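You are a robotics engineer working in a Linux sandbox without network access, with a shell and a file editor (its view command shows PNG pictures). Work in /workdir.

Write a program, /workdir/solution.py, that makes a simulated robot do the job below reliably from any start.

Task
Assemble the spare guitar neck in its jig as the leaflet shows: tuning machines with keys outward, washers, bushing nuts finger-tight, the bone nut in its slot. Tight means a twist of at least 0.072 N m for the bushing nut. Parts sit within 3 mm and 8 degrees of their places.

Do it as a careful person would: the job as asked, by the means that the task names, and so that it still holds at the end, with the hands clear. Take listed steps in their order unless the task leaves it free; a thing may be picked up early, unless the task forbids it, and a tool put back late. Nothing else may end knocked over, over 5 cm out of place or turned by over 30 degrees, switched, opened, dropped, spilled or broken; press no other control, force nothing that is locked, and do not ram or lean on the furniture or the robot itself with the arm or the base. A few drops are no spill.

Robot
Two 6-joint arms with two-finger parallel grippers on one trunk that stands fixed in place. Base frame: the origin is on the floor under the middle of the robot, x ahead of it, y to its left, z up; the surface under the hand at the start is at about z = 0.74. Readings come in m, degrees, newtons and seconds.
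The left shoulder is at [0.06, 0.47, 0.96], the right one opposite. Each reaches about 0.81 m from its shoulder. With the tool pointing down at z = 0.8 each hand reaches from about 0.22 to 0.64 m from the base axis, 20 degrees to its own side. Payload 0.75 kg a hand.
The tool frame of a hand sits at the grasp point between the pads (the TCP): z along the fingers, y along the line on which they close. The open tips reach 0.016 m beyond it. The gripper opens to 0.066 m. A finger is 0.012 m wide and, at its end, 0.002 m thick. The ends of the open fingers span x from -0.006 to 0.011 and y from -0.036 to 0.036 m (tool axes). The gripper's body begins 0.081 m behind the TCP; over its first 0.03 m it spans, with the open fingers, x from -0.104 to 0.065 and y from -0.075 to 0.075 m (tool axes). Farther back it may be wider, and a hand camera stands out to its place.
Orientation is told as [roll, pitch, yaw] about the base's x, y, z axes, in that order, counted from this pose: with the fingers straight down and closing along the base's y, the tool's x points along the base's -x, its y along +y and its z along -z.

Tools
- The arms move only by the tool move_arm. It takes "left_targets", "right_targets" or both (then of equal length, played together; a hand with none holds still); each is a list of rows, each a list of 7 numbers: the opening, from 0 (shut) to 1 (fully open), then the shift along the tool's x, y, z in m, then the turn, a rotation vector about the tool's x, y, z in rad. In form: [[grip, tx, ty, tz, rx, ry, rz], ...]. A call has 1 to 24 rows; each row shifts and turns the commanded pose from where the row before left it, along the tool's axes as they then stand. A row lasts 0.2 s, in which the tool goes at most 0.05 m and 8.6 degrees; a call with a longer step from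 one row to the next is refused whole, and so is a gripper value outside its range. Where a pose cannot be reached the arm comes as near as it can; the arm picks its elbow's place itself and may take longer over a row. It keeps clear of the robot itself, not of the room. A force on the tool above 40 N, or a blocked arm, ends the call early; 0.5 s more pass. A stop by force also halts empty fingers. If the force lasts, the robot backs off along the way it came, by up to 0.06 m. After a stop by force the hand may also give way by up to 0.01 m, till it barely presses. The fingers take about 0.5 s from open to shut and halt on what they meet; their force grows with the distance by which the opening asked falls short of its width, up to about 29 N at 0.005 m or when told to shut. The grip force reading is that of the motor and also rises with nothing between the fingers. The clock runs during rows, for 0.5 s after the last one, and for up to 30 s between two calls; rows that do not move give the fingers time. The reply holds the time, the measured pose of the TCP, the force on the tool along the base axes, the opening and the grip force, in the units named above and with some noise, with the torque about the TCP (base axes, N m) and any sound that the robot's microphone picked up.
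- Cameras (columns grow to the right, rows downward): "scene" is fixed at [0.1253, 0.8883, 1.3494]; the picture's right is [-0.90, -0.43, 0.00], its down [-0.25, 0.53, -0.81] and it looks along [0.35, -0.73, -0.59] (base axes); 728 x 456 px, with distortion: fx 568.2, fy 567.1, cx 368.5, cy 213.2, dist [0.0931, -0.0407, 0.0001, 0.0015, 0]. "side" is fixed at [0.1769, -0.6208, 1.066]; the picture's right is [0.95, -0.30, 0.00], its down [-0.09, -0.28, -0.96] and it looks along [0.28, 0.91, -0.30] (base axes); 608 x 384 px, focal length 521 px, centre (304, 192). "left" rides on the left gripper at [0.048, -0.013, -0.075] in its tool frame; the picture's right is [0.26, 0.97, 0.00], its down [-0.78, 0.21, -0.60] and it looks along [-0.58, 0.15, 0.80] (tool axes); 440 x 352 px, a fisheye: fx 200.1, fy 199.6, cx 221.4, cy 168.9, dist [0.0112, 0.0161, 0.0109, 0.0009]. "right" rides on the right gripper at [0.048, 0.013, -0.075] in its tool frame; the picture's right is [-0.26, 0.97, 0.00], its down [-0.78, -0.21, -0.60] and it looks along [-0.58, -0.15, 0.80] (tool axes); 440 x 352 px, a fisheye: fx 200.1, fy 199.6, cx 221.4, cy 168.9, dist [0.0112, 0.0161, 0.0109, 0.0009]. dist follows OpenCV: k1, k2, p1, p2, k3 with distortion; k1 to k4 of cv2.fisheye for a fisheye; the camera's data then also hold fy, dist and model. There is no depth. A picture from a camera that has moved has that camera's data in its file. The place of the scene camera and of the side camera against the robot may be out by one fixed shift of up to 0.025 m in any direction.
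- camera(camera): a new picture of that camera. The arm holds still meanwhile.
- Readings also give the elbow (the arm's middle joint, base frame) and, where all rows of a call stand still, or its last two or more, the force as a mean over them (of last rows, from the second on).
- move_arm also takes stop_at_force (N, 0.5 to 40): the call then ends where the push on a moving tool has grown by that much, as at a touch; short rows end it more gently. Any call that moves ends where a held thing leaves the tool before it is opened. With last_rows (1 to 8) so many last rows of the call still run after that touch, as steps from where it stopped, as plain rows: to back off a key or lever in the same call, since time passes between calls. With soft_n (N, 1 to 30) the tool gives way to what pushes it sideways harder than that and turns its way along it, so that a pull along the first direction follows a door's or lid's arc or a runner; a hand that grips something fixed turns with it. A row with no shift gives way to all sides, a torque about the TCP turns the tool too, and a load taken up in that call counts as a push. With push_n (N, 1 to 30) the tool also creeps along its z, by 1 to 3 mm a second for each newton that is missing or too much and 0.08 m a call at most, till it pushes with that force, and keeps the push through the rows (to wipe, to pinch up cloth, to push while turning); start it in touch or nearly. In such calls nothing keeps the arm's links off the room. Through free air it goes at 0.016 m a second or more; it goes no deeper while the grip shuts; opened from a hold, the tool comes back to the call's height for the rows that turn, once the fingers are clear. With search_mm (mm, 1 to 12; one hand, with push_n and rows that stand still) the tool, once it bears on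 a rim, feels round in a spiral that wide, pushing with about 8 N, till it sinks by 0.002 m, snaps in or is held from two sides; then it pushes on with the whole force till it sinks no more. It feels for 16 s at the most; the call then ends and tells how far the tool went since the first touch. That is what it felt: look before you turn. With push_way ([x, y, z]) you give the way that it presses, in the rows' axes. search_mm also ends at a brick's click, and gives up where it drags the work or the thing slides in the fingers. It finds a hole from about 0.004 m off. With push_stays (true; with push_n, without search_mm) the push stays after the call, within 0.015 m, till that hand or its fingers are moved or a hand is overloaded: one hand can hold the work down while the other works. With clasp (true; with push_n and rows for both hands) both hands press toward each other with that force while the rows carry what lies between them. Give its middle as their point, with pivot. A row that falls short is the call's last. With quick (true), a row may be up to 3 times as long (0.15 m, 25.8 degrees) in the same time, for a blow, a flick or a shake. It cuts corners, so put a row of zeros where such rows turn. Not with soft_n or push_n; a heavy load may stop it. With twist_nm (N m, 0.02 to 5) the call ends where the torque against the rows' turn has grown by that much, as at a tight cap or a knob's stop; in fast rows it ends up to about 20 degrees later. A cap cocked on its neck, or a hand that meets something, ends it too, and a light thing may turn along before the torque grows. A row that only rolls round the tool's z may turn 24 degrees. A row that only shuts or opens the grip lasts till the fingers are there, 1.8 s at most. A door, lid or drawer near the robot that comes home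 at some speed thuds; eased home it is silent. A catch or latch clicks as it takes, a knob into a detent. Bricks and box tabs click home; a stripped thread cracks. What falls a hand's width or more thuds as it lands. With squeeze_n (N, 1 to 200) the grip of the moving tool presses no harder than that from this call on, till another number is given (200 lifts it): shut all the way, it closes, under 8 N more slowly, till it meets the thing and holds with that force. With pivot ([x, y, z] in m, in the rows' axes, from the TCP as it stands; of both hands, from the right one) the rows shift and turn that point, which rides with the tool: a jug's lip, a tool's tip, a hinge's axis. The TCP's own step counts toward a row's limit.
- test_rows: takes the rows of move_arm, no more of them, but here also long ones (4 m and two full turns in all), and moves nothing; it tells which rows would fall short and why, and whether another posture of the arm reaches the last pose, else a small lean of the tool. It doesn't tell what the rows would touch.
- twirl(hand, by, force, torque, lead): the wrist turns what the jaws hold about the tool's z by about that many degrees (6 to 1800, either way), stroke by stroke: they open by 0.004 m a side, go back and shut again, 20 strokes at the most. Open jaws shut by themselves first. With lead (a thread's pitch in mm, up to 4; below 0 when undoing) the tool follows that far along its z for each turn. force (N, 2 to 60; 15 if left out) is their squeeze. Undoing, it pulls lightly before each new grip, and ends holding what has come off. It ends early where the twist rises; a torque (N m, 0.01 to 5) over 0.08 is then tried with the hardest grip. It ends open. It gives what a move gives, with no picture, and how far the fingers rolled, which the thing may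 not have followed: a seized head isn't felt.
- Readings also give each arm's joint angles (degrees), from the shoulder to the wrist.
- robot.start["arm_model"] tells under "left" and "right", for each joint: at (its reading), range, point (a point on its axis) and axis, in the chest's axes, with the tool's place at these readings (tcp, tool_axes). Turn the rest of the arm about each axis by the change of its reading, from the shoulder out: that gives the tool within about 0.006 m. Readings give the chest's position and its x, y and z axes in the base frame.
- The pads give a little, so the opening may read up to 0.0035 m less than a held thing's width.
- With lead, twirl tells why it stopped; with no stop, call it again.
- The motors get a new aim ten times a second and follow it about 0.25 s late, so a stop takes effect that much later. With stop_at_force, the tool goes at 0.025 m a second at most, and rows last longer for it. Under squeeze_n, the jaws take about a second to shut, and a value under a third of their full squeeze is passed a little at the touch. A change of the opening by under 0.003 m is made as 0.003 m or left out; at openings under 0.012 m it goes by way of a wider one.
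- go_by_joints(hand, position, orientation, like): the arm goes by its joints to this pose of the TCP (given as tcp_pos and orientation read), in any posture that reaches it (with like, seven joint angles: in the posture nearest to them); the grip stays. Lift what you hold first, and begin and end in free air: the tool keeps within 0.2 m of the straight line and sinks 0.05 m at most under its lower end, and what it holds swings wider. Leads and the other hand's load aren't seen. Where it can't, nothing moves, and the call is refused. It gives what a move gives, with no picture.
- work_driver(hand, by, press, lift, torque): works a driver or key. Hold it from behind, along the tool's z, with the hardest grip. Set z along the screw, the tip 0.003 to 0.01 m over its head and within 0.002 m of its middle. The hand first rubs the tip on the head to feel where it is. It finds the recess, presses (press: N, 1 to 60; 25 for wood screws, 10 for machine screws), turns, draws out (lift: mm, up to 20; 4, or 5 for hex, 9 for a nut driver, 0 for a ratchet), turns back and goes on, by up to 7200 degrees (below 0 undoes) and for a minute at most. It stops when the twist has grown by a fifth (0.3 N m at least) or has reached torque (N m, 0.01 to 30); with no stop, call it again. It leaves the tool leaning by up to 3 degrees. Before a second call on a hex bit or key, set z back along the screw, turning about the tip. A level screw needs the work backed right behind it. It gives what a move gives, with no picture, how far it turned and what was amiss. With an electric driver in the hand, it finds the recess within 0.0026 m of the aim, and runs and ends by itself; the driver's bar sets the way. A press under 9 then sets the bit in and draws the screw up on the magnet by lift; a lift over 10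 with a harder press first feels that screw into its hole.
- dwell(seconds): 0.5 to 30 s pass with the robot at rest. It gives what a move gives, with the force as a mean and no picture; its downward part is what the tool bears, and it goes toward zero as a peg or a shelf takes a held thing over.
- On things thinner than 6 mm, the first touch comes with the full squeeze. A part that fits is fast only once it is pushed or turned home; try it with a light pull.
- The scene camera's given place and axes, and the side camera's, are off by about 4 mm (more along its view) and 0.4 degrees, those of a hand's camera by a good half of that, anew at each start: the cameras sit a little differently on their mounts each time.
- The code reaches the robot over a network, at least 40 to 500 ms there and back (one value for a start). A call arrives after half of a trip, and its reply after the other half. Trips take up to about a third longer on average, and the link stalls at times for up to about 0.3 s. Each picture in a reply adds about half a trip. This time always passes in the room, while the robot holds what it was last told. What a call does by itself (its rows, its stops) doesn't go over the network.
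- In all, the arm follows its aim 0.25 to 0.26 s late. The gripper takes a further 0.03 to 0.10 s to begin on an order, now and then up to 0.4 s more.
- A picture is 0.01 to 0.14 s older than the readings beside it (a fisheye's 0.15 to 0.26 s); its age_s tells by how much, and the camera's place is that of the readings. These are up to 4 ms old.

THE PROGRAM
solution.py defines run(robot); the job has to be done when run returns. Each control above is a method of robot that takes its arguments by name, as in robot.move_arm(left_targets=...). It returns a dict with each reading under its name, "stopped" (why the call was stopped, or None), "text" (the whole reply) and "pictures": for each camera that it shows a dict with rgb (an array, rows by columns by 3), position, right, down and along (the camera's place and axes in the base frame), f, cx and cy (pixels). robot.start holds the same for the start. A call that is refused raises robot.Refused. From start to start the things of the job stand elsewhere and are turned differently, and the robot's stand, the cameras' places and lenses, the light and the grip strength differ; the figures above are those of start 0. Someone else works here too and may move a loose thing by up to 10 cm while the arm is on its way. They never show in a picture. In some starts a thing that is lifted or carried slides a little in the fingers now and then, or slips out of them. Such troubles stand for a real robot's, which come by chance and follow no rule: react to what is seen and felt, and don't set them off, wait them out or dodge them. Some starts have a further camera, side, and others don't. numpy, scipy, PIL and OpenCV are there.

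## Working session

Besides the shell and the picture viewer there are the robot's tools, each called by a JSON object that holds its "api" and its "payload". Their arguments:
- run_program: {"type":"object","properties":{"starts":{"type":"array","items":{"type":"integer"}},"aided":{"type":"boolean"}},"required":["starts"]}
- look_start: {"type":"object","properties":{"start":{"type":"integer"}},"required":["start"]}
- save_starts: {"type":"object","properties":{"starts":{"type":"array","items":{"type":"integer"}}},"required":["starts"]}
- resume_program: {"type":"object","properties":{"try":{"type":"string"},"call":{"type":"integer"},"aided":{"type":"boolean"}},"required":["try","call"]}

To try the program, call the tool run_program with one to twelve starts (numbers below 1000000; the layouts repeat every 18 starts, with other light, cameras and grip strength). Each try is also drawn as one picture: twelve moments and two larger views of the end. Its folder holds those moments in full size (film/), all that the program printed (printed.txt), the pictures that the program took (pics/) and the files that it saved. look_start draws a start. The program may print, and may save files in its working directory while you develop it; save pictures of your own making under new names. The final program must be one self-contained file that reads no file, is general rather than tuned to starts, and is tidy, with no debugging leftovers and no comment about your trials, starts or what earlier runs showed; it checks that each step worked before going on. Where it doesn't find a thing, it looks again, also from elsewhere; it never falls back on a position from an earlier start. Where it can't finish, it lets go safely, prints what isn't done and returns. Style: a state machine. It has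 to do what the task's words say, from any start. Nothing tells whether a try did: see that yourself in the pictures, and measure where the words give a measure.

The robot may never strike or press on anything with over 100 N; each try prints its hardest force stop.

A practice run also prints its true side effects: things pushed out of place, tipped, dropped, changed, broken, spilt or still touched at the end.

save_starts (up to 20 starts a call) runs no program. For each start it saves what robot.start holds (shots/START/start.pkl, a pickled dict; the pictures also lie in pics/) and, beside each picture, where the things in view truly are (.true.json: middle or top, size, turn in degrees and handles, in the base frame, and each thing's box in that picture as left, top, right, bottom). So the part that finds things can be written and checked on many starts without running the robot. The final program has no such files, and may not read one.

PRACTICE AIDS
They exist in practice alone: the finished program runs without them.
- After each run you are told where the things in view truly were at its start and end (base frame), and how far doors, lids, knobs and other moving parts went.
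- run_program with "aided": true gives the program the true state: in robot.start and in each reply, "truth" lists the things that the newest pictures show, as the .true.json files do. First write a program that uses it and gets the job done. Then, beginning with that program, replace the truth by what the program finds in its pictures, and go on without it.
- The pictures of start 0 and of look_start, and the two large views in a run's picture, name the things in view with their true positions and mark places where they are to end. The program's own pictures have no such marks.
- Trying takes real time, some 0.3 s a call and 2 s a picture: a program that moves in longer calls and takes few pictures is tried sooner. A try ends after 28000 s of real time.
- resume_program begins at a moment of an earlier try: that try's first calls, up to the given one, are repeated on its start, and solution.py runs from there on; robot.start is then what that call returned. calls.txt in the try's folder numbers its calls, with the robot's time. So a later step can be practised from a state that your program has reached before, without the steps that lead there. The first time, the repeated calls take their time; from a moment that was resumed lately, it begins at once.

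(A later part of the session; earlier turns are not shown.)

```bash
cd /workdir && cat src/d_arm.py
```

```text
# ---------------------------------------------------------------- moving an arm

SAFE_HEIGHT, APPROACH = 80.0, 15.0
SHORTEST_REACH, LONGEST_REACH = 140.0, 597.0
GAZE = np.array([-0.2, 0.0, 0.98])
ROW_SHIFT, ROW_TURN = 42.0, np.radians(7.8)


class Friction:
    """How far each joint comes to rest from its command, by its load and the way it last went; learnt as it goes."""

    def __init__(self):
        self.terms = np.radians([(0, 0, -0.28, 0), (0, 0.14, -0.28, -0.058), (0, 0.14, -0.3, -0.058),
                                 (0, 0.7, -0.2, 0), (0, 0.7, -0.22, 0), (0, 0.7, -0.35, 0)])
        spreads = np.radians([(0.1, 0, 0.1, 0)] + [(0.2, 0.02, 0.15, 0.015)] * 2 + [(0.1, 0.3, 0.1, 0.1)] * 3)
        self.covariance = np.array([np.diag(spread ** 2) for spread in spreads])

    @staticmethod
    def _features(torques, ways):
        return np.c_[np.ones(6), torques, ways, ways * np.abs(torques)]

    def lag(self, torques, ways):
        return (self.terms * self._features(torques, ways)).sum(1)

    def learn(self, torques, ways, lag, moved):
        surprise = np.clip(lag - self.lag(torques, ways), -0.006, 0.006)
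        for joint, features in enumerate(self._features(torques, ways)):
            if moved[joint]:
                covariance = self.covariance[joint] + np.diag(np.radians([0.02, 0, 0.01, 0]) ** 2)
                gain = covariance @ features / (features @ covariance @ features + np.radians(0.08) ** 2)
                self.terms[joint] += gain * surprise[joint]
                self.covariance[joint] = covariance - np.outer(gain, features @ covariance)


class Arm:
    """One arm, moved by the true pose of its tool in the world.

    While it has a load, held is that load's pose in the hand and width what the fingers read when they took it.
    """

    SLACK = np.radians([0.02, 0.02, 0.04, 0.12, 0.1, 0.2])
    RAMP = np.radians([0.3, 0.3, 0.5, 0.6, 0.6, 1.0])

    def __init__(self, robot, side, calibration):
        self.robot, self.side, self.calibration = robot, side, calibration
        self.friction, self.ways = Friction(), np.zeros(6)
        self.command, self.grip = read_pose(robot.start, side), 1.0
        self.load, self.held, self.width, self.calls = None, np.eye(4), 0.0, 0
        self._note(robot.start)

    def _note(self, reply):
        self.reply = reply
        self.aimed = self.joints = backward(self.side, read_pose(reply, self.side))
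        self.opening = 1000 * reply[self.side + '_gripper_width']

    @property
    def pose(self):
        return self.calibration.tool(self.side, self.joints)

    @property
    def load_pose(self):
        return self.pose @ self.held

    def reads(self, widths):
        return widths[0] < self.opening < widths[1]

    def seize(self, load, held):
        self.load, self.held, self.width = load, held, self.opening

    def holds(self):
        return self.load is not None and abs(self.opening - self.width) < 2.5

    def reaches(self, pose):
        if self.stretch(pose) > LONGEST_REACH:
            return False
        corners = carry(self.calibration.to_base(self.side) @ pose, HAND_CORNERS) - shoulder(self.side)
        in_stand = (corners @ (1, 0, 0.6) < 43) & (corners[:, 2] < -92)
        if in_stand.any() or norm(corners[:, :2]).min() < SHORTEST_REACH:
            return False
        joints = self.calibration.joints(self.side, pose, exact=False)
        return bool((joints > JOINT_RANGE[:, 0]).all() and (joints < JOINT_RANGE[:, 1]).all())

    def stretch(self, pose):
        """Distance from the shoulder to the wrist."""
        return norm(pose[:3, 3] - HAND_LENGTH * pose[:3, 2] - self.calibration.shoulder(self.side))

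    def bearing(self, point):
        """Direction from the shoulder to a point, seen from above."""
        way = np.asarray(point)[:2] - self.calibration.shoulder(self.side)[:2]
        return np.degrees(np.arctan2(way[1], way[0]))

    def least_lean(self, poses_for):
        """The smallest lean of the tool with which it reaches all the poses that poses_for gives for that lean."""
        return next((lean for lean in range(0, 46, 2) if all(map(self.reaches, poses_for(lean)))), np.inf)

    def within_reach(self, pose):
        """The pose, drawn toward the shoulder as far as the arm's length asks."""
        excess = max(self.stretch(pose) - LONGEST_REACH, 0.0)
        way = pose[:3, 3] - HAND_LENGTH * pose[:3, 2] - self.calibration.shoulder(self.side)
        return shift(*-1.05 * excess * way[:2] / norm(way[:2])) @ pose

    def rows_to(self, commands, opening=None):
        """Rows that take the command through these joint angles, split where a step is too long."""
        self.grip = self.grip if opening is None else opening / FULL_OPENING
        rows = []
        for joints in commands:
            start, whole = self.command, step_between(self.command, forward(self.side, joints))
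            count = int(max(norm(whole[:3]) / ROW_SHIFT, norm(whole[3:]) / ROW_TURN)) + 1
            for index in range(1, count + 1):
                pose = nudge(start, whole * index / count)
                step = step_between(np.eye(4), inverse(self.command) @ pose)
                rows.append([self.grip, *map(float, step[:3] / 1000), *map(float, step[3:])])
                self.command = pose
        return rows

    def still(self, count):
        return [[self.grip, 0.0, 0.0, 0.0, 0.0, 0.0, 0.0]] * count

    def send(self, rows, **options):
        for first in range(0, len(rows), 24):
            self.calls += 1
            try:
                self._note(self.robot.move_arm(**{self.side + '_targets': rows[first:first + 24]}, **options))
            except self.robot.Refused:
                self.stay()
                raise
            if self.reply['stopped']:
                reason = self.reply['stopped']
                self.stay()
                raise Stopped(reason)

    def stay(self):
        """Command the arm to remain where it is, without pressing on anything."""
        self.ways = np.zeros(6)
        lag = self.friction.lag(self.calibration.torques(self.side, self.joints), self.ways)
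        try:
            self.anchor(forward(self.side, self.joints - lag))
        except self.robot.Refused:
            self.command = read_pose(self.reply, self.side)

    def anchor(self, command):
        """Give the robot the command in absolute terms, so that both sides agree on it."""
        angles = Rotation.from_matrix(command[:3, :3] @ DOWN[:3, :3].T).as_euler('xyz', degrees=True)
        self._note(self.robot.go_by_joints(hand=self.side, position=[float(value) for value in command[:3, 3] / 1000],
                                           orientation=[float(angle) for angle in angles],
                                           like=self.reply[self.side + '_joint angles']))
        self.command, self.calls = command, 0

    def commands_for(self, path, onward=False):
        """Commands under which the joints, with their sag and friction, read as on this path.

        On an onward move, joints that keep their direction also keep the lag that they have.
        """
        held, commands = self.aimed, []
        rest = held - backward(self.side, self.command) - self.friction.lag(self.calibration.torques(self.side, held), self.ways)
        for joints in path:
            change = joints - held
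            steady = (change * self.ways > 0) & (onward | (rest == 0))
            moving = steady | (np.abs(change) > self.SLACK)
            self.ways = np.where(moving, np.sign(change), self.ways)
            held, rest = np.where(moving, joints, held), np.where(moving & ~steady, 0.0, rest)
            commands.append(held - self.friction.lag(self.calibration.torques(self.side, held), self.ways) - rest)
        return commands

    def follow(self, path, opening=None, free=True, pause=1, lead=0, **options):
        """Take the joints along a path, lead rows after the fingers. A move through free air teaches the friction."""
        before, rows = self.joints, self.rows_to(self.commands_for(path), opening)
        self.send(self.still(lead) + rows + self.still(pause), **options)
        if free:
            self._learn(before)
        else:
            self.aimed = path[-1]

    def _learn(self, before):
        self.friction.learn(self.calibration.torques(self.side, self.joints), self.ways,
                            self.joints - backward(self.side, self.command),
                            (self.joints - before) * self.ways > 3 * self.SLACK)

    def line(self, start, end, pace=30.0):
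        """Joint angles along a straight line between two poses, pace mm apart at the most."""
        step = step_between(start, end)
        count = int(max(norm(step[:3]) / pace, norm(step[3:]) / np.radians(pace / 4.5))) + 1
        return [self.calibration.joints(self.side, self.within_reach(nudge(start, step * index / count)))
                for index in range(1, count + 1)]

    def eased(self, path):
        """The path with a slow end, which makes the joints come to rest alike each time."""
        change = path[-1] - (path[-2] if len(path) > 1 else self.aimed)
        ramp = np.clip(change, -self.RAMP, self.RAMP)
        return path[:-1] + [path[-1] - ramp * share for share in (1, 2 / 3, 1 / 3, 0)]

    def slide(self, pose, opening=None, pace=30.0):
        self.follow(self.eased(self.line(self.calibration.tool(self.side, self.aimed), pose, pace)), opening)

    def work(self, poses, opening=None, pace=4.0, **options):
        """Aim the tool along poses while it touches something; the soft joints press by what it falls short."""
        starts = [self.calibration.tool(self.side, self.aimed)] + poses[:-1]
        path = [joints for start, end in zip(starts, poses) for joints in self.line(start, end, pace)]
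        self.follow(path, opening, False, **options)

    def sink(self, pose, pace=2.0):
        """Go on slowly, straight down from a landing."""
        path = self.line(shift(z=(self.pose - pose)[2, 3]) @ pose, pose, pace)
        self.send(self.rows_to(self.commands_for(path, onward=True)) + self.still(1))

    def standoff(self, pose, height=APPROACH, point=TIP):
        """A pose above this one, turned about a point of the tool so that every joint has to move on the way down.

        Joints that have just moved some way come to rest most alike.
        """
        centre = carry(pose, point)
        axis = carry(turn(Z, self.bearing(centre)), (1, -1, 1))
        return shift(*centre + height * Z) @ turn(axis, 0.2 * height) @ shift(*-centre) @ pose

    def glide(self, pose, free=True):
        """A short move, which the robot makes in one smooth sweep."""
        before, commands = self.joints, self.commands_for([self.calibration.joints(self.side, pose)])
        try:
            self.anchor(forward(self.side, commands[0]))
            self.send(self.still(1))
        except self.robot.Refused:
            self.send(self.rows_to(commands) + self.still(1))
        if free:
            self._learn(before)

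    def approach(self, pose, point=TIP):
        """Come to rest just above a pose, with every joint already on its way there."""
        if self.stretch(pose) > LONGEST_REACH + 6:
            raise Trouble(f'the {self.side} arm does not reach that far')
        first = self.standoff(pose, APPROACH, point)
        if norm(step_between(self.pose, first) * [1, 1, 1, 200, 200, 200]) > 5:
            self.glide(first)
        self.glide(self.standoff(pose, APPROACH / 2, point))

    def land(self, pose, tolerance=0.7, press=0.0, tries=4):
        """Come down on a pose from above, anew till the readings put the fingertips within tolerance.

        With press, the tool aims that much deeper, so as to be sure to touch what lies there.
        """
        aim = shift(z=-press) @ pose
        for attempt in range(tries):
            self.approach(aim)
            self.glide(aim, free=False)
            miss = carry(self.pose, TIP) - carry(pose, TIP)
            if norm([miss[0], miss[1], 0.5 * (miss[2] - np.clip(miss[2], -press, 0))]) < tolerance * (1 + attempt / 4):
                break
            aim = shift(*-0.4 * np.clip(miss, -2, 2) * [1, 1, not press and miss[2] < 2]) @ aim
        return miss

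    def bulk(self, pose):
        """Points on the outside of the hand and its load."""
        points = hand_points(self.side, round(self.opening))[0]
        return carry(pose, points if self.load is None else np.r_[points, carry(self.held, self.load.corners)])

    def aloft(self, pose):
        """The pose, raised till the hand and its load pass over everything on the table."""
        return self.within_reach(shift(z=max(SAFE_HEIGHT - self.bulk(pose)[:, 2].min(), 0.0)) @ pose)

    def sweep(self, start, end, pace):
        """Poses through which the tool passes when each joint turns evenly from one pose to another."""
        first, last = (self.calibration.joints(self.side, pose) for pose in (start, end))
        count = int(max(norm(end[:3, 3] - start[:3, 3]) / pace, np.abs(last - first).max() / np.radians(pace / 5))) + 1
        return [self.calibration.tool(self.side, joints) for joints in np.linspace(first, last, count + 1)]

    def pass_through(self, poses, heights, goal, opening, pace):
        """Go straight up or down to the first height, over these poses at their heights, and straight on to a goal."""
        if self.calls > 12 and abs(heights[0] - self.pose[2, 3]) < 1:
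            self.anchor(self.command)
        poses = [self.within_reach(shift(z=height - pose[2, 3]) @ pose) for pose, height in zip(poses, heights)]
        path = self.line(self.pose, poses[0], pace) if abs(heights[0] - self.pose[2, 3]) > 1 else []
        path += [self.calibration.joints(self.side, pose) for pose in poses[1:]]
        if abs(heights[-1] - goal[2, 3]) > 1:
            path += self.line(poses[-1], goal, 0.6 * pace)
        self.follow(self.eased(path), opening)

    def travel(self, goal, opening=None, pace=36.0):
        """Go up, across at a safe height and down to a pose."""
        start, end = self.aloft(self.pose), self.aloft(goal)
        poses = self.sweep(start, end, pace)
        heights = np.maximum([self.aloft(pose)[2, 3] for pose in poses], np.linspace(start[2, 3], end[2, 3], len(poses)))
        self.pass_through(poses, heights, goal, opening, pace)

    def bear(self, mass):
        """From now on the hand carries this mass in kg."""
        self.calibration.loads[self.side] = mass
        self.ways = np.zeros(6)

    def gazing(self, point, distance, yaw, lean):
        """The pose of a leaning tool from which its camera sees a point between the fingers."""
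        tool = pointing(yaw, lean)
        return shift(*point - carry(tool, self.calibration.mount(self.side)[:3, 3] + distance * GAZE)) @ tool

    def vantage(self, point, distance, yaw):
        """A pose from which the camera sees a point as steeply and as near that yaw as it can."""
        turned = wrap(self.bearing(point) - yaw)
        for _, share, lean in sorted((abs(lean + 8) + 0.4 * abs(share * turned), share, lean)
                                     for share in (0, 0.5, 1) for lean in range(-24, 49, 4)):
            pose = self.gazing(point, distance, yaw + share * turned, lean)
            if self.reaches(pose) and self.aloft(pose)[2, 3] < pose[2, 3] + 15:
                return self.aloft(pose)
        return None

    def watch(self, point, distance, yaw, opening=FULL_OPENING):
        """Take the camera to see a point; tells whether it could."""
        pose = self.vantage(np.asarray(point, float), distance, yaw)
        if pose is not None:
            self.travel(pose, opening)
        return pose is not None

    def set_opening(self, opening, **options):
        self.grip = opening / FULL_OPENING
        self.send(self.still(3), **options)

    def picture(self):
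        picture = Picture(self.robot.camera(camera=self.side)['pictures'][self.side])
        picture.side, picture.joints, picture.opening = self.side, self.joints, self.opening
        picture.pose = self.calibration.camera(self.side, self.joints)
        hide_fingers(picture, self.pose, self.opening)
        return picture
```

```bash
cd /workdir && cat src/e_parts.py
```

```text
# ---------------------------------------------------------------- the small parts and how they are seen

class Outline:
    """Edges by which a bright metal part is recognised; either side of an edge may be the darker one.

    No point counts for more than cap, so that one strong edge of something else does not pass for the part.
    """

    def __init__(self, *solids, cap=np.inf):
        self.solids, self.cap = solids, cap
        self.points, self.ways, self.radii, self.weights = np.zeros((0, 3)), np.zeros((0, 3)), np.zeros(0), np.zeros(0)

    def _add(self, points, ways, radius, weight):
        self.points, self.ways = np.r_[self.points, points], np.r_[self.ways, ways / norm(ways)[:, None]]
        self.radii, self.weights = np.r_[self.radii, [radius] * len(ways)], np.r_[self.weights, [weight] * len(ways)]
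        return self

    def rim(self, corners, height, weight=1.0, each=1):
        """A level polygon, with so many points on each side."""
        corners = np.c_[corners, np.full(len(corners), height)]
        sides = np.repeat(np.roll(corners, -1, 0) - corners, each, 0)
        shares = np.tile((np.arange(each) + 1) / (each + 1), len(corners))[:, None]
        return self._add(np.repeat(corners, each, 0) + shares * sides, sides, 0.0, weight)

    def rod(self, start, end, radius, weight=1.0, count=6):
        points, ways = np.linspace(start, end, count), np.tile(np.subtract(end, start), (count, 1))
        return self._add(points, ways, radius, weight)._add(points, ways, -radius, weight)

    def box(self, prism, weight=1.0, each=4):
        for start, end in zip(prism.lower, prism.upper):
            self._add(np.linspace(start, end, 5)[1:-1], np.tile(end - start, (3, 1)), 0.0, weight)
        return self.rim(prism.outline, prism.bottom, weight, each).rim(prism.outline, prism.top, weight, each)

    def seen_from(self, eye):
        """Points, directions and weights of the edges that show to an eye, given in the part's own frame."""
        sideways = np.cross(self.ways, eye - self.points)
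        points = self.points + self.radii[:, None] * sideways / (norm(sideways)[:, None] + 1e-9)
        distances, shown = norm(points - eye), np.ones(len(points), bool)
        for solid in self.solids:
            entries, exits = solid.crossing(eye, (points - eye) / distances[:, None])
            shown &= np.minimum(exits.min(0), distances) - entries.max(0) < 0.8
        return points[shown], self.ways[shown], self.weights[shown]

    def evidence(self, picture, poses):
        """For some poses near the first: the sum of the picture's edges along the outline, the weight seen and that due."""
        points, ways, weights = self.seen_from(carry(inverse(poses[0]), picture.eye))
        pixels, ahead = picture.project(carry(poses[0], [points, points + 0.1 * ways]))
        shown, sums = picture.shows(pixels), np.zeros(len(poses))
        if shown.any():
            cosine, sine = np.float32((ahead - pixels)[shown].T / (norm(ahead - pixels)[shown] + 1e-9))
            right, both, down = picture.edges(picture.project_all(poses, points[shown])).transpose(2, 0, 1)
            across = np.maximum(right * sine ** 2 - both * (2 * sine * cosine) + down * cosine ** 2, 0)
            lengthwise = np.maximum(right + down - across, 0)
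            sums = np.minimum(np.log((np.sqrt(across) + 0.02) / (np.sqrt(lengthwise) + 0.02)), self.cap) @ weights[shown]
        return np.broadcast_arrays(sums, weights[shown].sum(), weights.sum())


class Glint:
    """A polished part that lies on its side mirrors the table and has no clear outline.

    Each of its pieces shows as a busy patch in calm surroundings, with a bright streak along its middle. A piece is a
    rod, given by its ends along the part's x and z and by its radius.
    """

    def __init__(self, *pieces):
        rods = [(np.linspace(start, end, 5), radius) for start, end, radius in pieces]
        self.patches = np.array([line[:, None] + np.outer((-0.8, 0, 0.8), (line[-1] - line[0])[::-1] * [-1, 1])
                                 * radius / norm(line[-1] - line[0]) for line, radius in rods])
        grid = table_grid((-20, 50, -15, 55), 2.5).reshape(-1, 3)[:, :2]
        apart = norm(grid[:, None] - self.patches.reshape(-1, 2)).min(1)
        self.ring = grid[(apart > 5) & (apart < 7)]

    def evidence(self, picture, poses):
        up = poses[0][2, :3]
        axes = np.array([np.cross(up, Z) * np.sign(up[1]), Z])
        patches, ring = (picture.project_all(poses, points.reshape(-1, 2) @ axes + 1.5 * up)
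                         for points in (self.patches, self.ring))
        if not picture.shows(patches[0]).all():
            return np.broadcast_arrays(np.zeros(len(poses)), 0.0, 1.0)
        inside, outside = (np.minimum(np.log(np.sqrt(picture.edges(pixels)[..., ::2].sum(-1)) + 0.03), -1.5)
                           for pixels in (patches, ring[:, picture.shows(ring[0])]))
        light = np.log(picture.read(patches).mean(-1) + 30).reshape(len(poses), -1, 5, 3)
        streak = np.clip(light[..., 1] - light[..., ::2].max(-1), -0.1, 0.3)
        pieces = inside.reshape(len(poses), -1, 15).mean(2) + 2 * streak.mean(2)
        return np.broadcast_arrays(1.1 * np.tanh((pieces.mean(1) + pieces.min(1)) / 2 - outside.mean(1)), 1.0, 1.0)


def outline_scores(pictures, outline, poses):
    sums, weights, due = np.sum([outline.evidence(picture, poses) for picture in pictures], 0)
    return sums / np.maximum(weights, 0.6 * due / len(pictures))


def fit_outline(pictures, outline, pose, spread, axes=np.eye(4), rounds=7, count=400):
    """The pose at which the outline suits the pictures best, and how well.

    It is sought within about this spread along and about some axes, which are given in the part's frame.
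    """
    random = np.random.default_rng(0)
    mean, root = np.zeros(6), np.diag(np.asarray(spread, float))
    for index in range(rounds):
        steps = mean + random.standard_normal((count * (3 if index == 0 else 1), 6)) @ root.T
        steps[0] = mean
        moves = np.tile(np.eye(4), (len(steps), 1, 1))
        moves[:, :3, :3], moves[:, :3, 3] = Rotation.from_rotvec(steps[:, 3:], degrees=True).as_matrix(), steps[:, :3]
        poses = pose @ axes @ moves @ inverse(axes)
        scores = outline_scores(pictures, outline, poses)
        order = np.argsort(0.01 * ((steps / (np.asarray(spread) + 1e-3)) ** 2).sum(1) - scores)
        elite = steps[order[:12]]
        mean = elite[0] if index < 2 else elite.mean(0)
        root = np.linalg.cholesky(np.cov(elite.T) + 0.12 * root @ root.T + 1e-12 * np.eye(6))
    return poses[order[0]], float(scores[order[0]])


def stadium(half_width, half_length, count=7):
    """Corners of a rectangle whose ends along y are rounded off."""
    angles = np.linspace(0, np.pi, count)
    cap = np.c_[half_width * np.cos(angles), half_length - half_width + half_width * np.sin(angles)]
    return np.r_[cap, -cap]


def grooved(block):
    """The outline of the bone nut: its long edges, its ends and the six grooves for the strings."""
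    outline = Outline(block)
    for y, (height, weight) in itertools.product((-2.5, 2.5), ((block.top, 0.5), (0, 0.25))):
        outline.rod((-15.7, y, height), (15.7, y, height), 0, weight, 10)
    for x, radius in [(-21, 0), (21, 0)] + [(x, 0.5) for x in 7.05 * np.arange(-2.5, 3)]:
        outline.rod((x, -1.5, block.top), (x, 1.5, block.top), radius, 0.35, 3)
    return outline


def grip_at(point, yaw, lean):
    """The tool with the middle of its fingertips at a point."""
    return shift(*point) @ pointing(yaw, lean) @ shift(*-TIP)


def tip_rise(lean):
    """How far the middle of a leaning fingertip lies above its lower corner."""
    return (TIP_X[1] - TIP_X[0]) / 2 * abs(np.sin(np.radians(lean)))


def lean_of(tool):
    """How far a tool whose fingers close level leans forward."""
    return np.degrees(np.arctan2(-tool[2, 0], -tool[2, 2]))


def corner_grip(height, rise, lean):
    """The tool with its fingertips' lower corner at a height, and their edge at most rise higher on the part's axis."""
    half, angle = (TIP_X[1] - TIP_X[0]) / 2, np.radians(lean)
    ahead = max(half * np.cos(angle) - rise / max(abs(np.tan(angle)), 1e-6), 0.0)
    return grip_at((np.sign(lean) * ahead, 0, height + tip_rise(lean)), 0, lean)


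def laid(rotation, centre, height):
    """A posture: a part so turned, with its centre at a height over the origin."""
    return shift(z=height) @ rotation @ shift(*-np.array(centre))


class Part(Body):
    """A small part. Its origin lies in the middle of its underside; TURNS about z leave it as it was.

    It is sought in POSTURES, on the parts board also in those ON_BOARD, and later also in those it may have FALLEN
    into; each comes with the yaws to try. It counts as seen where its OUTLINE scores SURE and its swatch lies within
    SHADES of the table's brightness. In the hand it shows its CLOSE_UP.

    The fingers come down at OPENING, within AIM of their place and PRESS beyond it, and read GRIP once they hold it.
    It may DROOP so far if it slides in them. If it lies astray, it is pinched at its HANDLE and tipped, to within
    TIPPING_SLACK of upright.
    """

    COUNT, TURNS, AIM, PRESS, SWIVEL, SURE, DROOP, TIPPING_SLACK = 6, (0,), 0.8, 0.0, 18.0, 0.8, 0.0, 0
    POSTURES, ON_BOARD, FALLEN = [(np.eye(4), range(1))], [], []
    moves = 0

    def __init__(self, pose):
        super().__init__([], self.SOLIDS)
        self.pose, self.score, self.post, self.done = pose, 0.0, None, False

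    @property
    def centre(self):
        return carry(self.pose, self.CENTRE)

    @property
    def outline(self):
        return self.LYING if lying(self.pose) else self.OUTLINE

    def level_axes(self):
        """The world's axes at the part's centre, in its own frame."""
        return inverse(self.pose) @ shift(*self.centre)

    def doubt(self):
        """Spread of a lying part's pose, in mm and degrees along and about the world's axes."""
        return np.array([0.8, 0.8, 0.3, 0, 0, 1.0])

    def turns(self, pose):
        return self.TURNS

    def grip(self, grasp):
        return self.GRIP

    def makeshifts(self):
        """Grasps that will do only for moving it."""
        return []

    def swatch(self):
        return carry(self.pose, self.SWATCH)

    def settled(self, pose):
        """The pose into which the part falls when it is let go in this one, just over the table."""
        postures = [posture @ turn(Z, angle) for posture, _ in self.POSTURES + self.FALLEN for angle in self.TURNS]
        posture = max(postures, key=lambda posture: posture[2, :3] @ pose[2, :3])
        return upright(*carry(pose, self.CENTRE)[:2], 0, heading(pose @ inverse(posture))) @ posture


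def astray(pose):
    return tilt_of(pose) > 55


def lying(pose):
    return 55 < tilt_of(pose) < 125


def axis_heading(pose):
    return np.degrees(np.arctan2(pose[1, 2], pose[0, 2]))


class Machine(Part):
    """A tuning machine; its key points along x."""

    NAME, GRIP, OPENING, AIM, HEIGHT = 'tuning machine', (16.5, 21.0), 30.0, 1.2, 41.5
    CENTRE, HANDLE, POST_GRIP, DROOP, TIPPING_SLACK = (0, 0, 5.4), (0, 0, 26), (2.5, 8.5), 22.0, 24
    SOLIDS = [Prism(rectangle(-10, 10, -10, 10), 0, 11), Prism(circle(4, 8), 11, HEIGHT),
              Prism(rectangle(10, 24, -2.5, 2.5), 4, 10), Prism(stadium(7.8, 11.3, 4) + (31, 0), 4, 10)]
    HOUSING, KEY = rectangle(-9.25, 9.25, -9.25, 9.25), stadium(7.2, 11, 9) + (31.1, 0)
    OUTLINE = (Outline(Prism(HOUSING, 0, 10.8), Prism(KEY, 5, 9.1), Prism(circle(3.8), 10.8, 14.5),
                       Prism(circle(2.4), 10.8, HEIGHT)).rim(HOUSING, 10.8, each=6).rim(KEY, 9.1).rim(KEY, 5)
               .rod((12, 0, 7.4), (21, 0, 7.4), 1.85, 0.6, 4).rod((0, 0, 19), (0, 0, 37), 2.5, 0.6))
    CLOSE_UP = copy.copy(OUTLINE).rim(circle(4.3), 10.8).rod((0, 0, 11.5), (0, 0, 14), 4.2, 1, 3).rim(circle(2, 8), 41.2)
    LYING = Glint(((-8, 5.4), (8, 5.4), 5.4), ((0, 14), (0, 40), 3), ((12, 7), (36, 7), 2.8))
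    SURE, SWATCH, SHADES = 0.66, [(31, y, 8) for y in (-5, 0, 5)], (-0.8, 1)
    POSTURES = [(np.eye(4), range(0, 360, 6))]
    FALLEN = [(laid(turn(Y, -2.5) @ turn(X, roll), (0, 0, 5.4), 9.8), range(0, 360, 6)) for roll in (90, -90)]

    def grip(self, grasp):
        return self.POST_GRIP if carry(grasp, TIP)[2] > 15 else self.GRIP

    def grasps(self, pose):
        return [grip_at((0, 0, 5.4 + tip_rise(lean)), yaw, lean) for yaw in (0, 180) for lean in range(-32, 41, 4)]

    def makeshifts(self):
        """By its post."""
        return [grip_at((0, 0, 22), yaw, lean) for yaw in range(0, 360, 30) for lean in range(-24, 37, 12)
                if not astray(self.pose)]


class Washer(Part):
    NAME, GRIP, OPENING, PRESS = 'washer', (12.5, 16.5), 21.0, 2.0
    THICKNESS, CENTRE, TURNS = 1.8, (0, 0, 0.9), range(0, 360, 24)
    SOLIDS = [Prism(circle(8.2), 0, THICKNESS)]
    OUTLINE = CLOSE_UP = LYING = Outline().rim(circle(7.9, 24), THICKNESS).rim(circle(4.6, 16), THICKNESS)
    SWATCH, SHADES = np.c_[circle(6.2, 8), np.full(8, THICKNESS)], (-0.95, 1)
    ON_BOARD = [(shift(z=PEG_SHOULDER - BOARD_TOP), range(1)), (laid(turn(Y, 35), CENTRE, 5.3), range(0, 360, 30))]

    def doubt(self):
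        return np.array([0.8, 0.8, 0.6, 3, 3, 3] if tilt_of(self.pose) > 10 else [0.8, 0.8, 0, 0, 0, 0])

    def turns(self, pose):
        """A leaning washer, which slopes down along its x, is taken only by its level diameter."""
        return (0,) if tilt_of(pose) > 10 else self.TURNS

    def grasps(self, pose):
        """Only upright fingers, set down on the surface, catch the rim of a washer that lies flat."""
        on_peg = abs(pose[2, 3] - PEG_SHOULDER) < 2
        leans = range(12, 45, 4) if tilt_of(pose) > 10 else range(0, 29 if on_peg else 1, 4)
        return [corner_grip(0.0, 0.6, lean) for lean in leans]


class Nut(Part):
    """A bushing nut, standing on its stem; two flats of its head face along y."""

    NAME, GRIP, STEM_GRIP, OPENING = 'bushing nut', (8.5, 13.2), (6.5, 8.5), 18.0
    WIDTH, HEIGHT, STEM, TURNS = 10.4, 12.0, 7.0, range(0, 360, 60)
    CENTRE = HANDLE = (0, 0, 9.75)
    SOLIDS = [Prism(circle(6.5, 6), 0, HEIGHT)]
    OUTLINE = (Outline(Prism(circle(5.95, 6), 7.5, HEIGHT), Prism(circle(3.85, 14), 0, 7.5))
               .rim(circle(5.95, 6), HEIGHT, each=4).rim(circle(3.05, 14), HEIGHT, 2).rim(circle(6.2, 6), 7.5, 0.3, each=4)
               .rim(circle(3.9, 14), 0, 0.7).rim(circle(3.05, 14), 0).rod((0, 0, 1), (0, 0, 6), 3.9, 0.5, 4))
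    CLOSE_UP = OUTLINE
    ON_POST = Outline(Prism(circle(2.5), 0, 22)).rim(circle(5.95, 6), HEIGHT, each=4).rim(circle(3.05, 14), HEIGHT)
    LYING, SHADES = Glint(((0, 1), (0, 6), 3.9), ((0, 8), (0, 11), 5.4)), (-4, -0.55)
    POSTURES = [(np.eye(4), range(0, 60, 15)), (laid(turn(X, 180), CENTRE, 2.25), range(0, 60, 15))]
    FALLEN = [(laid(turn(Y, 90) @ turn(Z, 90), CENTRE, WIDTH / 2), range(0, 360, 15))]
    strokes = 0

    def doubt(self):
        return np.array([0.8, 0.8, 0, 0, 0, 5.0])

    def swatch(self):
        """The mouth of its bore, if that faces up."""
        mouths = carry(self.pose, [(0, 0, 0), (0, 0, self.HEIGHT)])
        return mouths[mouths[:, 2] > mouths[:, 2].min() + 9]

    def grip(self, grasp):
        return self.STEM_GRIP if carry(grasp, TIP)[2] < 5 and grasp[2, 2] > 0 else self.GRIP

    def grasps(self, pose):
        return [corner_grip(self.STEM - 1, 1.0, lean) for lean in range(0, 41, 4)]

    def makeshifts(self):
        """By the fingertips' corners: from any side if it stands, and lengthwise or crosswise if it lies."""
        yaws, height = range(0, 360, 10), 2.2 if astray(self.pose) else 0.7
        if lying(self.pose):
            yaws, height = np.add.outer(range(0, 360, 90), (-15, 0, 15)).ravel() + axis_heading(self.pose), -2
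        middle = inverse(self.pose) @ shift(*carry(self.pose, (0, 0, 6.5)))
        return [middle @ turn(Z, yaw) @ corner_grip(height, 0, lean) for yaw in yaws for lean in range(-32, 41, 4)]


class Bone(Part):
    """The bone nut; it is longest along x."""

    NAME, COUNT, GRIP, OPENING, SWIVEL, HEIGHT = 'bone nut', 1, (38.0, 44.0), 52.0, 0.0, 9.3
    CENTRE = HANDLE = (0, 0, HEIGHT / 2)
    SOLIDS = [Prism(rectangle(-21, 21, -2.5, 2.5), 0, HEIGHT)]
    OUTLINE = CLOSE_UP = grooved(*SOLIDS)
    LYING = Outline(*SOLIDS, cap=1.5).box(*SOLIDS, each=6)
    SWATCH, SHADES = [(x, 0, 8) for x in (-14, 0, 14)], (-0.5, 1)
    POSTURES, ON_BOARD = [], [(shift(z=PEDESTAL - BOARD_TOP), range(-90, 90, 6))]
    FALLEN = [(np.eye(4), range(-90, 90, 6)), (laid(turn(X, 90), CENTRE, 2.5), range(-90, 90, 6))]

    def grasps(self, pose):
        """By its ends, above what goes into the slot."""
        return [turn(Z, yaw) @ corner_grip(5.0, 0.8, lean) for yaw in (90, -90) for lean in range(0, 41, 4)]


KINDS = (Machine, Bone, Washer, Nut)
```

```bash
cd /workdir && cat src/f_shop.py
```

```text
# ---------------------------------------------------------------- the bench: what stands where, and what can be done

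TABLE = (-400, 400, -400, 800)
BACK_LEAN, FORE_LEAN = -36, 48
BERTH, DARING = 12.0, 1.5


class Bench:
    """Both arms and everything on the table."""

    def __init__(self, robot):
        self.jig, self.board, self.neck, self.rest = self.bodies = [make_jig(), make_board(), make_neck(), make_rest()]
        self.robot, self.calibration = robot, Calibration(robot.start, self.bodies)
        self.arms = [Arm(robot, side, self.calibration) for side in SIDES]
        self.left, self.right = self.arms
        self.located, self.parts, self.neck_seated = [], [], False
        self.table, self.oriented, self.lost, self.phantoms, self.failures, self.handy = None, [], [], [], [], []
        self.mislaid = set()
        self.random, self.whim = np.random.default_rng(0), 0.0

    def look(self, arm):
        """A picture from an arm's camera, which also tells where that arm truly is."""
        picture = arm.picture()
        picture.fits = self.calibration.absorb_edges(picture, self.located)
        return picture

    def take(self, arm):
        """Send the other arm out of this one's way."""
        for other in self.arms:
            home = self.calibration.base @ shift(300, -380 * SIDES[other.side], 930) @ pointing(20 * SIDES[other.side], 0)
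            if other is not arm and norm(other.pose[:3, 3] - home[:3, 3]) > 40:
                other.travel(home)
        return arm

    def supports(self):
        """What a small part may lie on."""
        return [self.jig, self.board, self.rest] + [self.neck] * self.neck_seated

    def nearer_arm(self, point):
        return min(self.arms, key=lambda arm: norm(point - self.calibration.shoulder(arm.side)))

    def known(self, kind):
        return [part for part in self.parts if isinstance(part, kind)]

    def missing(self, kind):
        return kind.COUNT - len(self.known(kind))

    def loose(self, kind):
        return [part for part in self.known(kind) if part.post is None]

    def open_posts(self, kind):
        return [post for post in POSTS if all(part.post != post for part in self.known(kind))]

    def lose(self, part, in_vain=False):
        """Give up what was known of a part, but for the place near which it is to be sought.

        A place where a hand went in vain is less believed from now on.
        """
        self.parts.remove(part)
        self.lost.append(part)
        self.mislaid.add(type(part))
        self.phantoms += [part] * in_vain

    def mistrust(self, part):
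        return sum(other.NAME == part.NAME and norm(other.centre[:2] - part.centre[:2]) < 8 for other in self.phantoms)

    def on_headstock(self, post, height=0.0, yaw=0.0):
        return upright(*carry(self.neck.pose, (*post, HEAD_THICKNESS + height)), yaw)

    def room(self, arm, pose, opening, spared, heights=(0, 10, 30)):
        """Clearance of a hand that comes down to a pose, from everything but the spared things."""
        points, needed = hand_points(arm.side, opening)
        points = np.concatenate([carry(pose, points) + height * Z for height in heights])
        needed, low = np.tile(needed, len(heights)), points[:, 2] < 75
        if not low.any():
            return 10.0
        obstacles = [thing for thing in self.bodies + self.parts if thing not in spared]
        return min(clearance(points[low], needed[low], obstacles, points[:, 2].min() + 0.5), (points[:, 2] - needed).min() + 3)

    def relief(self, spared, cell=3.0):
        """A function that tells the height of what stands near points; a part that is not found may stand anywhere."""
        def cells(points):
            return np.clip((points[:, :2] - TABLE[::2]) / cell, 0, np.subtract(heights.shape[::-1], 1)).astype(np.int32)

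        unknown = Machine if self.missing(Machine) else Nut
        heights = np.full(table_grid(TABLE, cell).shape[1::-1], unknown.HEIGHT, np.float32)
        solids = [carry(thing.pose, np.r_[prism.lower, prism.upper])
                  for thing in self.bodies + self.parts if thing is not spared for prism in thing.solids]
        for corners in sorted(solids, key=lambda corners: corners[:, 2].max()):
            cv2.fillConvexPoly(heights, cv2.convexHull(cells(corners)), float(max(corners[:, 2].max(), unknown.HEIGHT)))
        heights = cv2.dilate(heights, np.ones((9, 9)))
        return lambda points: heights.T[tuple(cells(points).T)]

    def widest(self, arm, part, pose):
        """The opening for fingers that come or go beside a part: a wide one is less apt to brush it."""
        openings = part.OPENING + np.array([8.0, 4.0]) * (not part.PRESS)
        return next((opening for opening in openings if self.room(arm, pose, opening, [part]) > 2), part.OPENING)

    def merit(self, arm, part, grasp, poses, daring=0.0):
        """How well an arm can hold a part by a grasp in all these poses; below zero where it can't, even if it
        dares to go so much nearer to other things.

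        So that the same way is not tried over and over, a pose of the tool counts for less each time that it has failed,
        and after any trouble the bench's whim blurs the merits.
        """
        if not all(arm.reaches(pose @ grasp) for pose in poses):
            return -10.0
        room = min(self.room(arm, pose @ grasp, part.OPENING, [part]) for pose in poses)
        slack = LONGEST_REACH - max(arm.stretch(pose @ grasp) for pose in poses)
        roll = abs(self.calibration.joints(arm.side, poses[0] @ grasp, exact=False)[5])
        ease = min(slack, 10) / 10 + 1.5 * abs((poses[0] @ grasp)[2, 2]) ** 4 - 0.1 * roll
        failures = sum(np.abs((tool - poses[0] @ grasp) * [25, 25, 25, 1]).max() < 8 for tool in self.failures)
        if room < -daring:
            return room
        return (min(room, 3.0) + daring + ease) * 0.6 ** failures * (1 - self.whim * self.random.random())

    def best_turn(self, arm, part, grasp, pose):
        """Of the poses that are alike for a part, the best for a grasp, with its merit."""
        poses = [pose @ turn(Z, angle) for angle in part.turns(pose)]
        return max(((self.merit(arm, part, grasp, [pose]), pose) for pose in poses), key=lambda entry: entry[0])

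    def ways(self, part, rate, grasps=None):
        """Arms and grasps for a part, the best first, each with the merit that rate gives it."""
        grasps = part.grasps(part.pose) if grasps is None else grasps
        return best_first((rate(arm, grasp), arm, grasp) for arm in self.arms for grasp in grasps)

    def best_way(self, part, ways, pose):
        """Of these ways, the best that also works where the part has this pose."""
        best = (0.0, None, None)
        for merit, arm, grasp in ways:
            if merit > best[0]:
                best = max(best, (min(merit, self.best_turn(arm, part, grasp, pose)[0]), arm, grasp), key=lambda way: way[0])
        return best

    def foreseen(self):
        """The bench as it will be with the machines and the neck in the jig, but without the loose parts."""
        later, neck = copy.copy(self), copy.copy(self.neck)
        neck.pose = NECK_SEATED
        later.bodies = [neck if body is self.neck else body for body in self.bodies]
        later.parts = [Machine(pocket_pose(post)) for post in POSTS]
        return later

    def inside_table(self, points):
        """How far these points lie from the table's edge."""
        return (self.table.levels[2:] - points @ self.table.normals[2:].T).min(-1)

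    def free_room(self, part, pose):
        """Clearance of a part that comes down to a pose, from everything else and from the table's edge."""
        corners = np.concatenate([carry(pose, part.corners) + height * Z for height in range(0, 41, 10)])
        others = [thing for thing in self.bodies + self.parts if thing is not part]
        return min(clearance(corners, 2.0, others), self.inside_table(corners).min() / 8)

    def spare_places(self, near):
        """Places on the bare table between the robot and the jig, the nearest to a point first."""
        places = table_grid((-294, -50, -220, 560), 12.0)[:, ::2].reshape(-1, 3)
        places = places[(surface(places, self.bodies) == 0) & (self.inside_table(places) > 15)]
        return places[np.argsort(norm(places[:, :2] - near[:2]))]

    def stopover(self, part, rate):
        """How to take a part and where to put it down, so that it can be taken on well: merit, arm, grasp, pose."""
        first_ways, last_ways = self.takings(part), self.ways(part, rate, part.grasps(np.eye(4)))
        between = np.mean([self.calibration.shoulder(side) for side in SIDES], 0) + 330 * X
        best = (0.0, None, None, None)
        for count, place in enumerate(self.spare_places(between) if first_ways and last_ways else []):
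            for yaw in range(0, 360 // len(part.TURNS), 15):
                pose = upright(*place, yaw)
                room = self.free_room(part, pose)
                if room > best[0]:
                    onward = self.best_way(part, last_ways, pose)[0]
                    if onward > best[0]:
                        merit, arm, grasp = self.best_way(part, first_ways, pose)
                        best = max(best, (min(merit, onward, room), arm, grasp, pose), key=lambda way: way[0])
            if best[0] > 0 and best[0] > min(3.5, first_ways[0][0], last_ways[0][0]) - count / 40:
                break
        merit, arm, grasp, pose = best
        return merit, arm, grasp, self.best_turn(arm, part, grasp, pose)[1] if merit else None

    def resting_poses(self, arm, part, grasp, lean):
        """Roomy poses on the table in which an arm can set a part down with its tool at a lean, the nearest first."""
        later = self.foreseen()
        others = later.parts + [other for other in self.parts if other is not part]
        for place in self.spare_places(part.centre):
            roomy = min(clearance(place + np.c_[circle(14), np.full(12, height)], 0, later.bodies + later.parts)
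                        for height in (2, 25)) > 9 and self.inside_table(place) > 35
            for yaw in sorted(range(-180, 180, 15), key=abs) * bool(roomy):
                tool = pointing(arm.bearing(place) + yaw, lean)
                pose = tool @ inverse(grasp)
                lowest = np.r_[carry(pose, part.corners), carry(tool, TIP_CORNERS)][:, 2].min()
                pose = shift(*(place - carry(pose, part.CENTRE))[:2], -lowest) @ pose
                if (arm.reaches(shift(z=SAFE_HEIGHT) @ pose @ grasp) and self.free_room(part, pose) > 4.5
                        and all(gap(type(part)(pose), other) > BERTH + 6 for other in others)
                        and self.merit(arm, part, grasp, [pose]) > 3.5 * (1 - self.whim)):
                    yield pose

    def pinches(self, part, pose, side, leans):
        """Ways to pinch a part that lies astray, with the tool facing where the part's axis points, or turned aside."""
        inverted = tilt_of(pose) > 160
        yaws = heading(pose) + np.array(part.TURNS) if inverted else [axis_heading(pose)]
        ways = []
        for yaw, lean in itertools.product(np.add(yaws, side), leans):
            point = carry(pose, part.HANDLE) + 2.5 * pointing(yaw, lean)[:3, 2]
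            point[2] = max(point[2], surface(point, self.supports()) + 0.4 + tip_rise(lean))
            grasp = inverse(pose) @ grip_at(point, yaw, lean)
            ways += [(self.merit(arm, part, grasp, [pose, shift(z=40) @ pose]), arm, grasp) for arm in self.arms]
        return best_first(ways)

    def tippings(self, part, pose):
        """Ways to tip a part by nearly a quarter turn: it is taken with the hand leaning back and set down with it
        leaning forward, or the other way round. Each gives the arm, the grasp and the lean at the end."""
        for less in range(0, part.TIPPING_SLACK + 1, 8):
            for side, first, last in ((0, BACK_LEAN + less, FORE_LEAN), (180, FORE_LEAN - less, BACK_LEAN)):
                yield from ((arm, grasp, last) for _, arm, grasp in self.pinches(part, pose, side, [first])[:3])

    def takings(self, part, makeshifts=True):
        """All ways to take a part as it lies, the best first."""
        if astray(part.pose):
            ways = [way for side in (0, 180) for way in self.pinches(part, part.pose, side, range(-32, 45, 4))]
        else:
            ways = self.ways(part, lambda arm, grasp: self.best_turn(arm, part, grasp, part.pose)[0])
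        if makeshifts and max((way[0] for way in ways), default=0) < 4:
            poses = [part.pose, shift(z=40) @ part.pose]
            ways += self.ways(part, lambda arm, grasp: 0.6 * self.merit(arm, part, grasp, poses, DARING), part.makeshifts())
        return best_first(ways)

    def rearrangement(self, part):
        """A move that leaves a part lying better, if there is one: arm, grasp and the pose in which to set it down.

        One that lies astray is tipped. Any other, or one that can't be tipped where it lies, is taken to a roomy place.
        """
        moves = [(arm, grasp, lean_of(part.pose @ grasp)) for _, arm, grasp in self.takings(part)[:4]]
        for arm, grasp, lean in itertools.chain(self.tippings(part, part.pose) if astray(part.pose) else [], moves):
            for pose in self.resting_poses(arm, part, grasp, lean):
                then = part.settled(pose)
                changed = abs(tilt_of(then) - tilt_of(part.pose)) > 30 or norm(carry(then, part.CENTRE) - part.centre) > 25
                if changed and (not astray(then) or all(any(self.tippings(part, nudge(then, [0, 0, 0, 0, 0, yaw])))
                                                        for yaw in (-0.15, 0.15))):
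                    return arm, grasp, pose
        return None

    def haven(self, washer):
        """The nearest place, at best on its own level, at which upright fingers could take a flat washer."""
        start, grasp = washer.pose[:3, 3], washer.grasps(np.eye(4))[0]
        places = table_grid((-160, 160, -160, 160), 8.0).reshape(-1, 3) + start
        places[:, 2] = surface(places, self.supports())
        for place in places[np.argsort(norm((places - start) * [1, 1, 4]))]:
            arm = self.nearer_arm(place)
            if (place[2] < start[2] + 1 and arm.stretch(shift(*place) @ grasp) < LONGEST_REACH - 14
                    and np.ptp(surface(place + np.c_[circle(9), np.zeros(12)], self.supports())) < 1
                    and self.free_room(washer, shift(*place + 4 * Z)) > 0
                    and self.best_turn(arm, washer, grasp, shift(*place))[0] > 3.5):
                return place
        return start

    def slides(self, washer):
        """Straight ways along which a flat washer can slide, each with how much nearer it comes to its haven."""
        others = [thing for thing in self.bodies + self.parts if thing is not washer]
        start, haven = washer.pose[:3, 3], self.haven(washer)
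        around = np.c_[circle(14 if haven[2] < start[2] - 3 else 4), np.zeros(12)]

        def room(way):
            return clearance(washer.centre + way + np.c_[circle(8.2, 24), np.zeros(24)], 0, others, start[2] + 1)

        for direction in circle(4, 36):
            for way in np.outer(range(1, 26), np.r_[direction, 0]):
                if room(way) < min(room(0 * way), 0) - 0.3:
                    break
                levels = surface(start + way + around, self.supports())
                left = np.hypot(norm((haven - start - way)[:2]), 4 * np.abs(levels - haven[2]).max())
                yield norm((haven - start) * [1, 1, 4]) - left - 2, way
                if levels.max() < start[2] - 3:
                    break

    def dragging(self, washer):
        """How to drag a flat washer by a fingertip in its hole, if that helps: the arm, the tool's pose and the way."""
        for _, way in best_first(self.slides(washer))[:40]:
            for lean, yaw, arm in itertools.product((28, 36, 20), (0, 20, -20, 45, -45, 70, -70), self.arms):
                tool = upright(*washer.pose[:3, 3], arm.bearing(washer.centre) + yaw) @ shift(-0.8) @ corner_grip(0, 0, lean)
                poses = [shift(*way * share) @ tool for share in np.linspace(0, 1, 2 + int(norm(way) / 8))]
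                if (all(map(arm.reaches, poses + [shift(z=40) @ tool]))
                        and all(self.room(arm, pose, 0, [washer]) > 0 for pose in poses)):
                    return arm, tool, way
        return None

    def neighbours(self, parts):
        return [other for other in self.parts if other.post is None and other not in parts
                and any(gap(other, part) < 25 for part in parts)]

    def in_the_way(self):
        """Loose parts that crowd an empty pocket, and those that can hardly be taken once the machines and the neck are in."""
        later, seats = self.foreseen(), [Machine(pocket_pose(post)) for post in self.open_posts(Machine)[:1]]
        for part in self.parts:
            if part.post is None and any(gap(part, seat) < BERTH for seat in seats):
                yield part
        for part in self.loose(Nut) + self.loose(Washer):
            then = 3 if part in self.handy else max((way[0] for way in later.takings(part, False)), default=0)
            if then >= 3:
                self.handy.append(part)
            elif max((way[0] for way in self.takings(part)), default=0) > then + 0.5:
                yield part

    def choose(self, parts, posts, rate):
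        """The next move for parts of one kind, if any: part, post, arm, grasp and, if it goes in two stages, a stopover.

        The parts are shared out among the posts so that as many as possible go straight there.
        """
        rates = [remembered(functools.partial(rate, post)) for post in posts]
        plans = []
        for part in parts:
            taking = remembered(lambda arm, grasp: self.best_turn(arm, part, grasp, part.pose)[0])
            plans.append([(self.ways(part, lambda arm, grasp: giving(arm, grasp) > 0 and min(
                giving(arm, grasp), taking(arm, grasp))) + [(0.0, None, None)])[0] for giving in rates])
        merits = np.array([[plan[0] for plan in row] for row in plans])
        pairs = sorted(zip(*linear_sum_assignment(-np.sqrt(merits))), key=lambda pair: pair[1])
        for row, column in pairs:
            if merits[row, column] > 2.5:
                return parts[row], posts[column], *plans[row][column][1:], None
        row, column = np.unravel_index(merits.argmax(), merits.shape)
        best = (merits[row, column], parts[row], posts[column], *plans[row][column][1:], None)
        for row in sorted(range(len(parts)), key=lambda row: -parts[row].pose[1, 3]):
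            column = dict(pairs).get(row, 0)
            merit, *move = self.stopover(parts[row], rates[column])
            best = max(best, (0.7 * merit, parts[row], posts[column], *move), key=lambda plan: plan[0])
            if best[0] > 2:
                break
        return best[1:] if best[0] > 0 else None


def best_first(ways):
    return sorted((way for way in ways if way[0] > 0), key=lambda way: -way[0])


def gap(first, second):
    """About how far two things lie apart, up to 30 mm."""
    return 20 + min(clearance(carry(one.pose, one.corners), 20, [other]) for one, other in ((first, second), (second, first)))


def remembered(rate):
    """The same rating of an arm and a grasp, worked out only once for each."""
    known = {}

    def recall(arm, grasp):
        key = arm.side, grasp.tobytes()
        if key not in known:
            known[key] = rate(arm, grasp)
        return known[key]

    return recall
```

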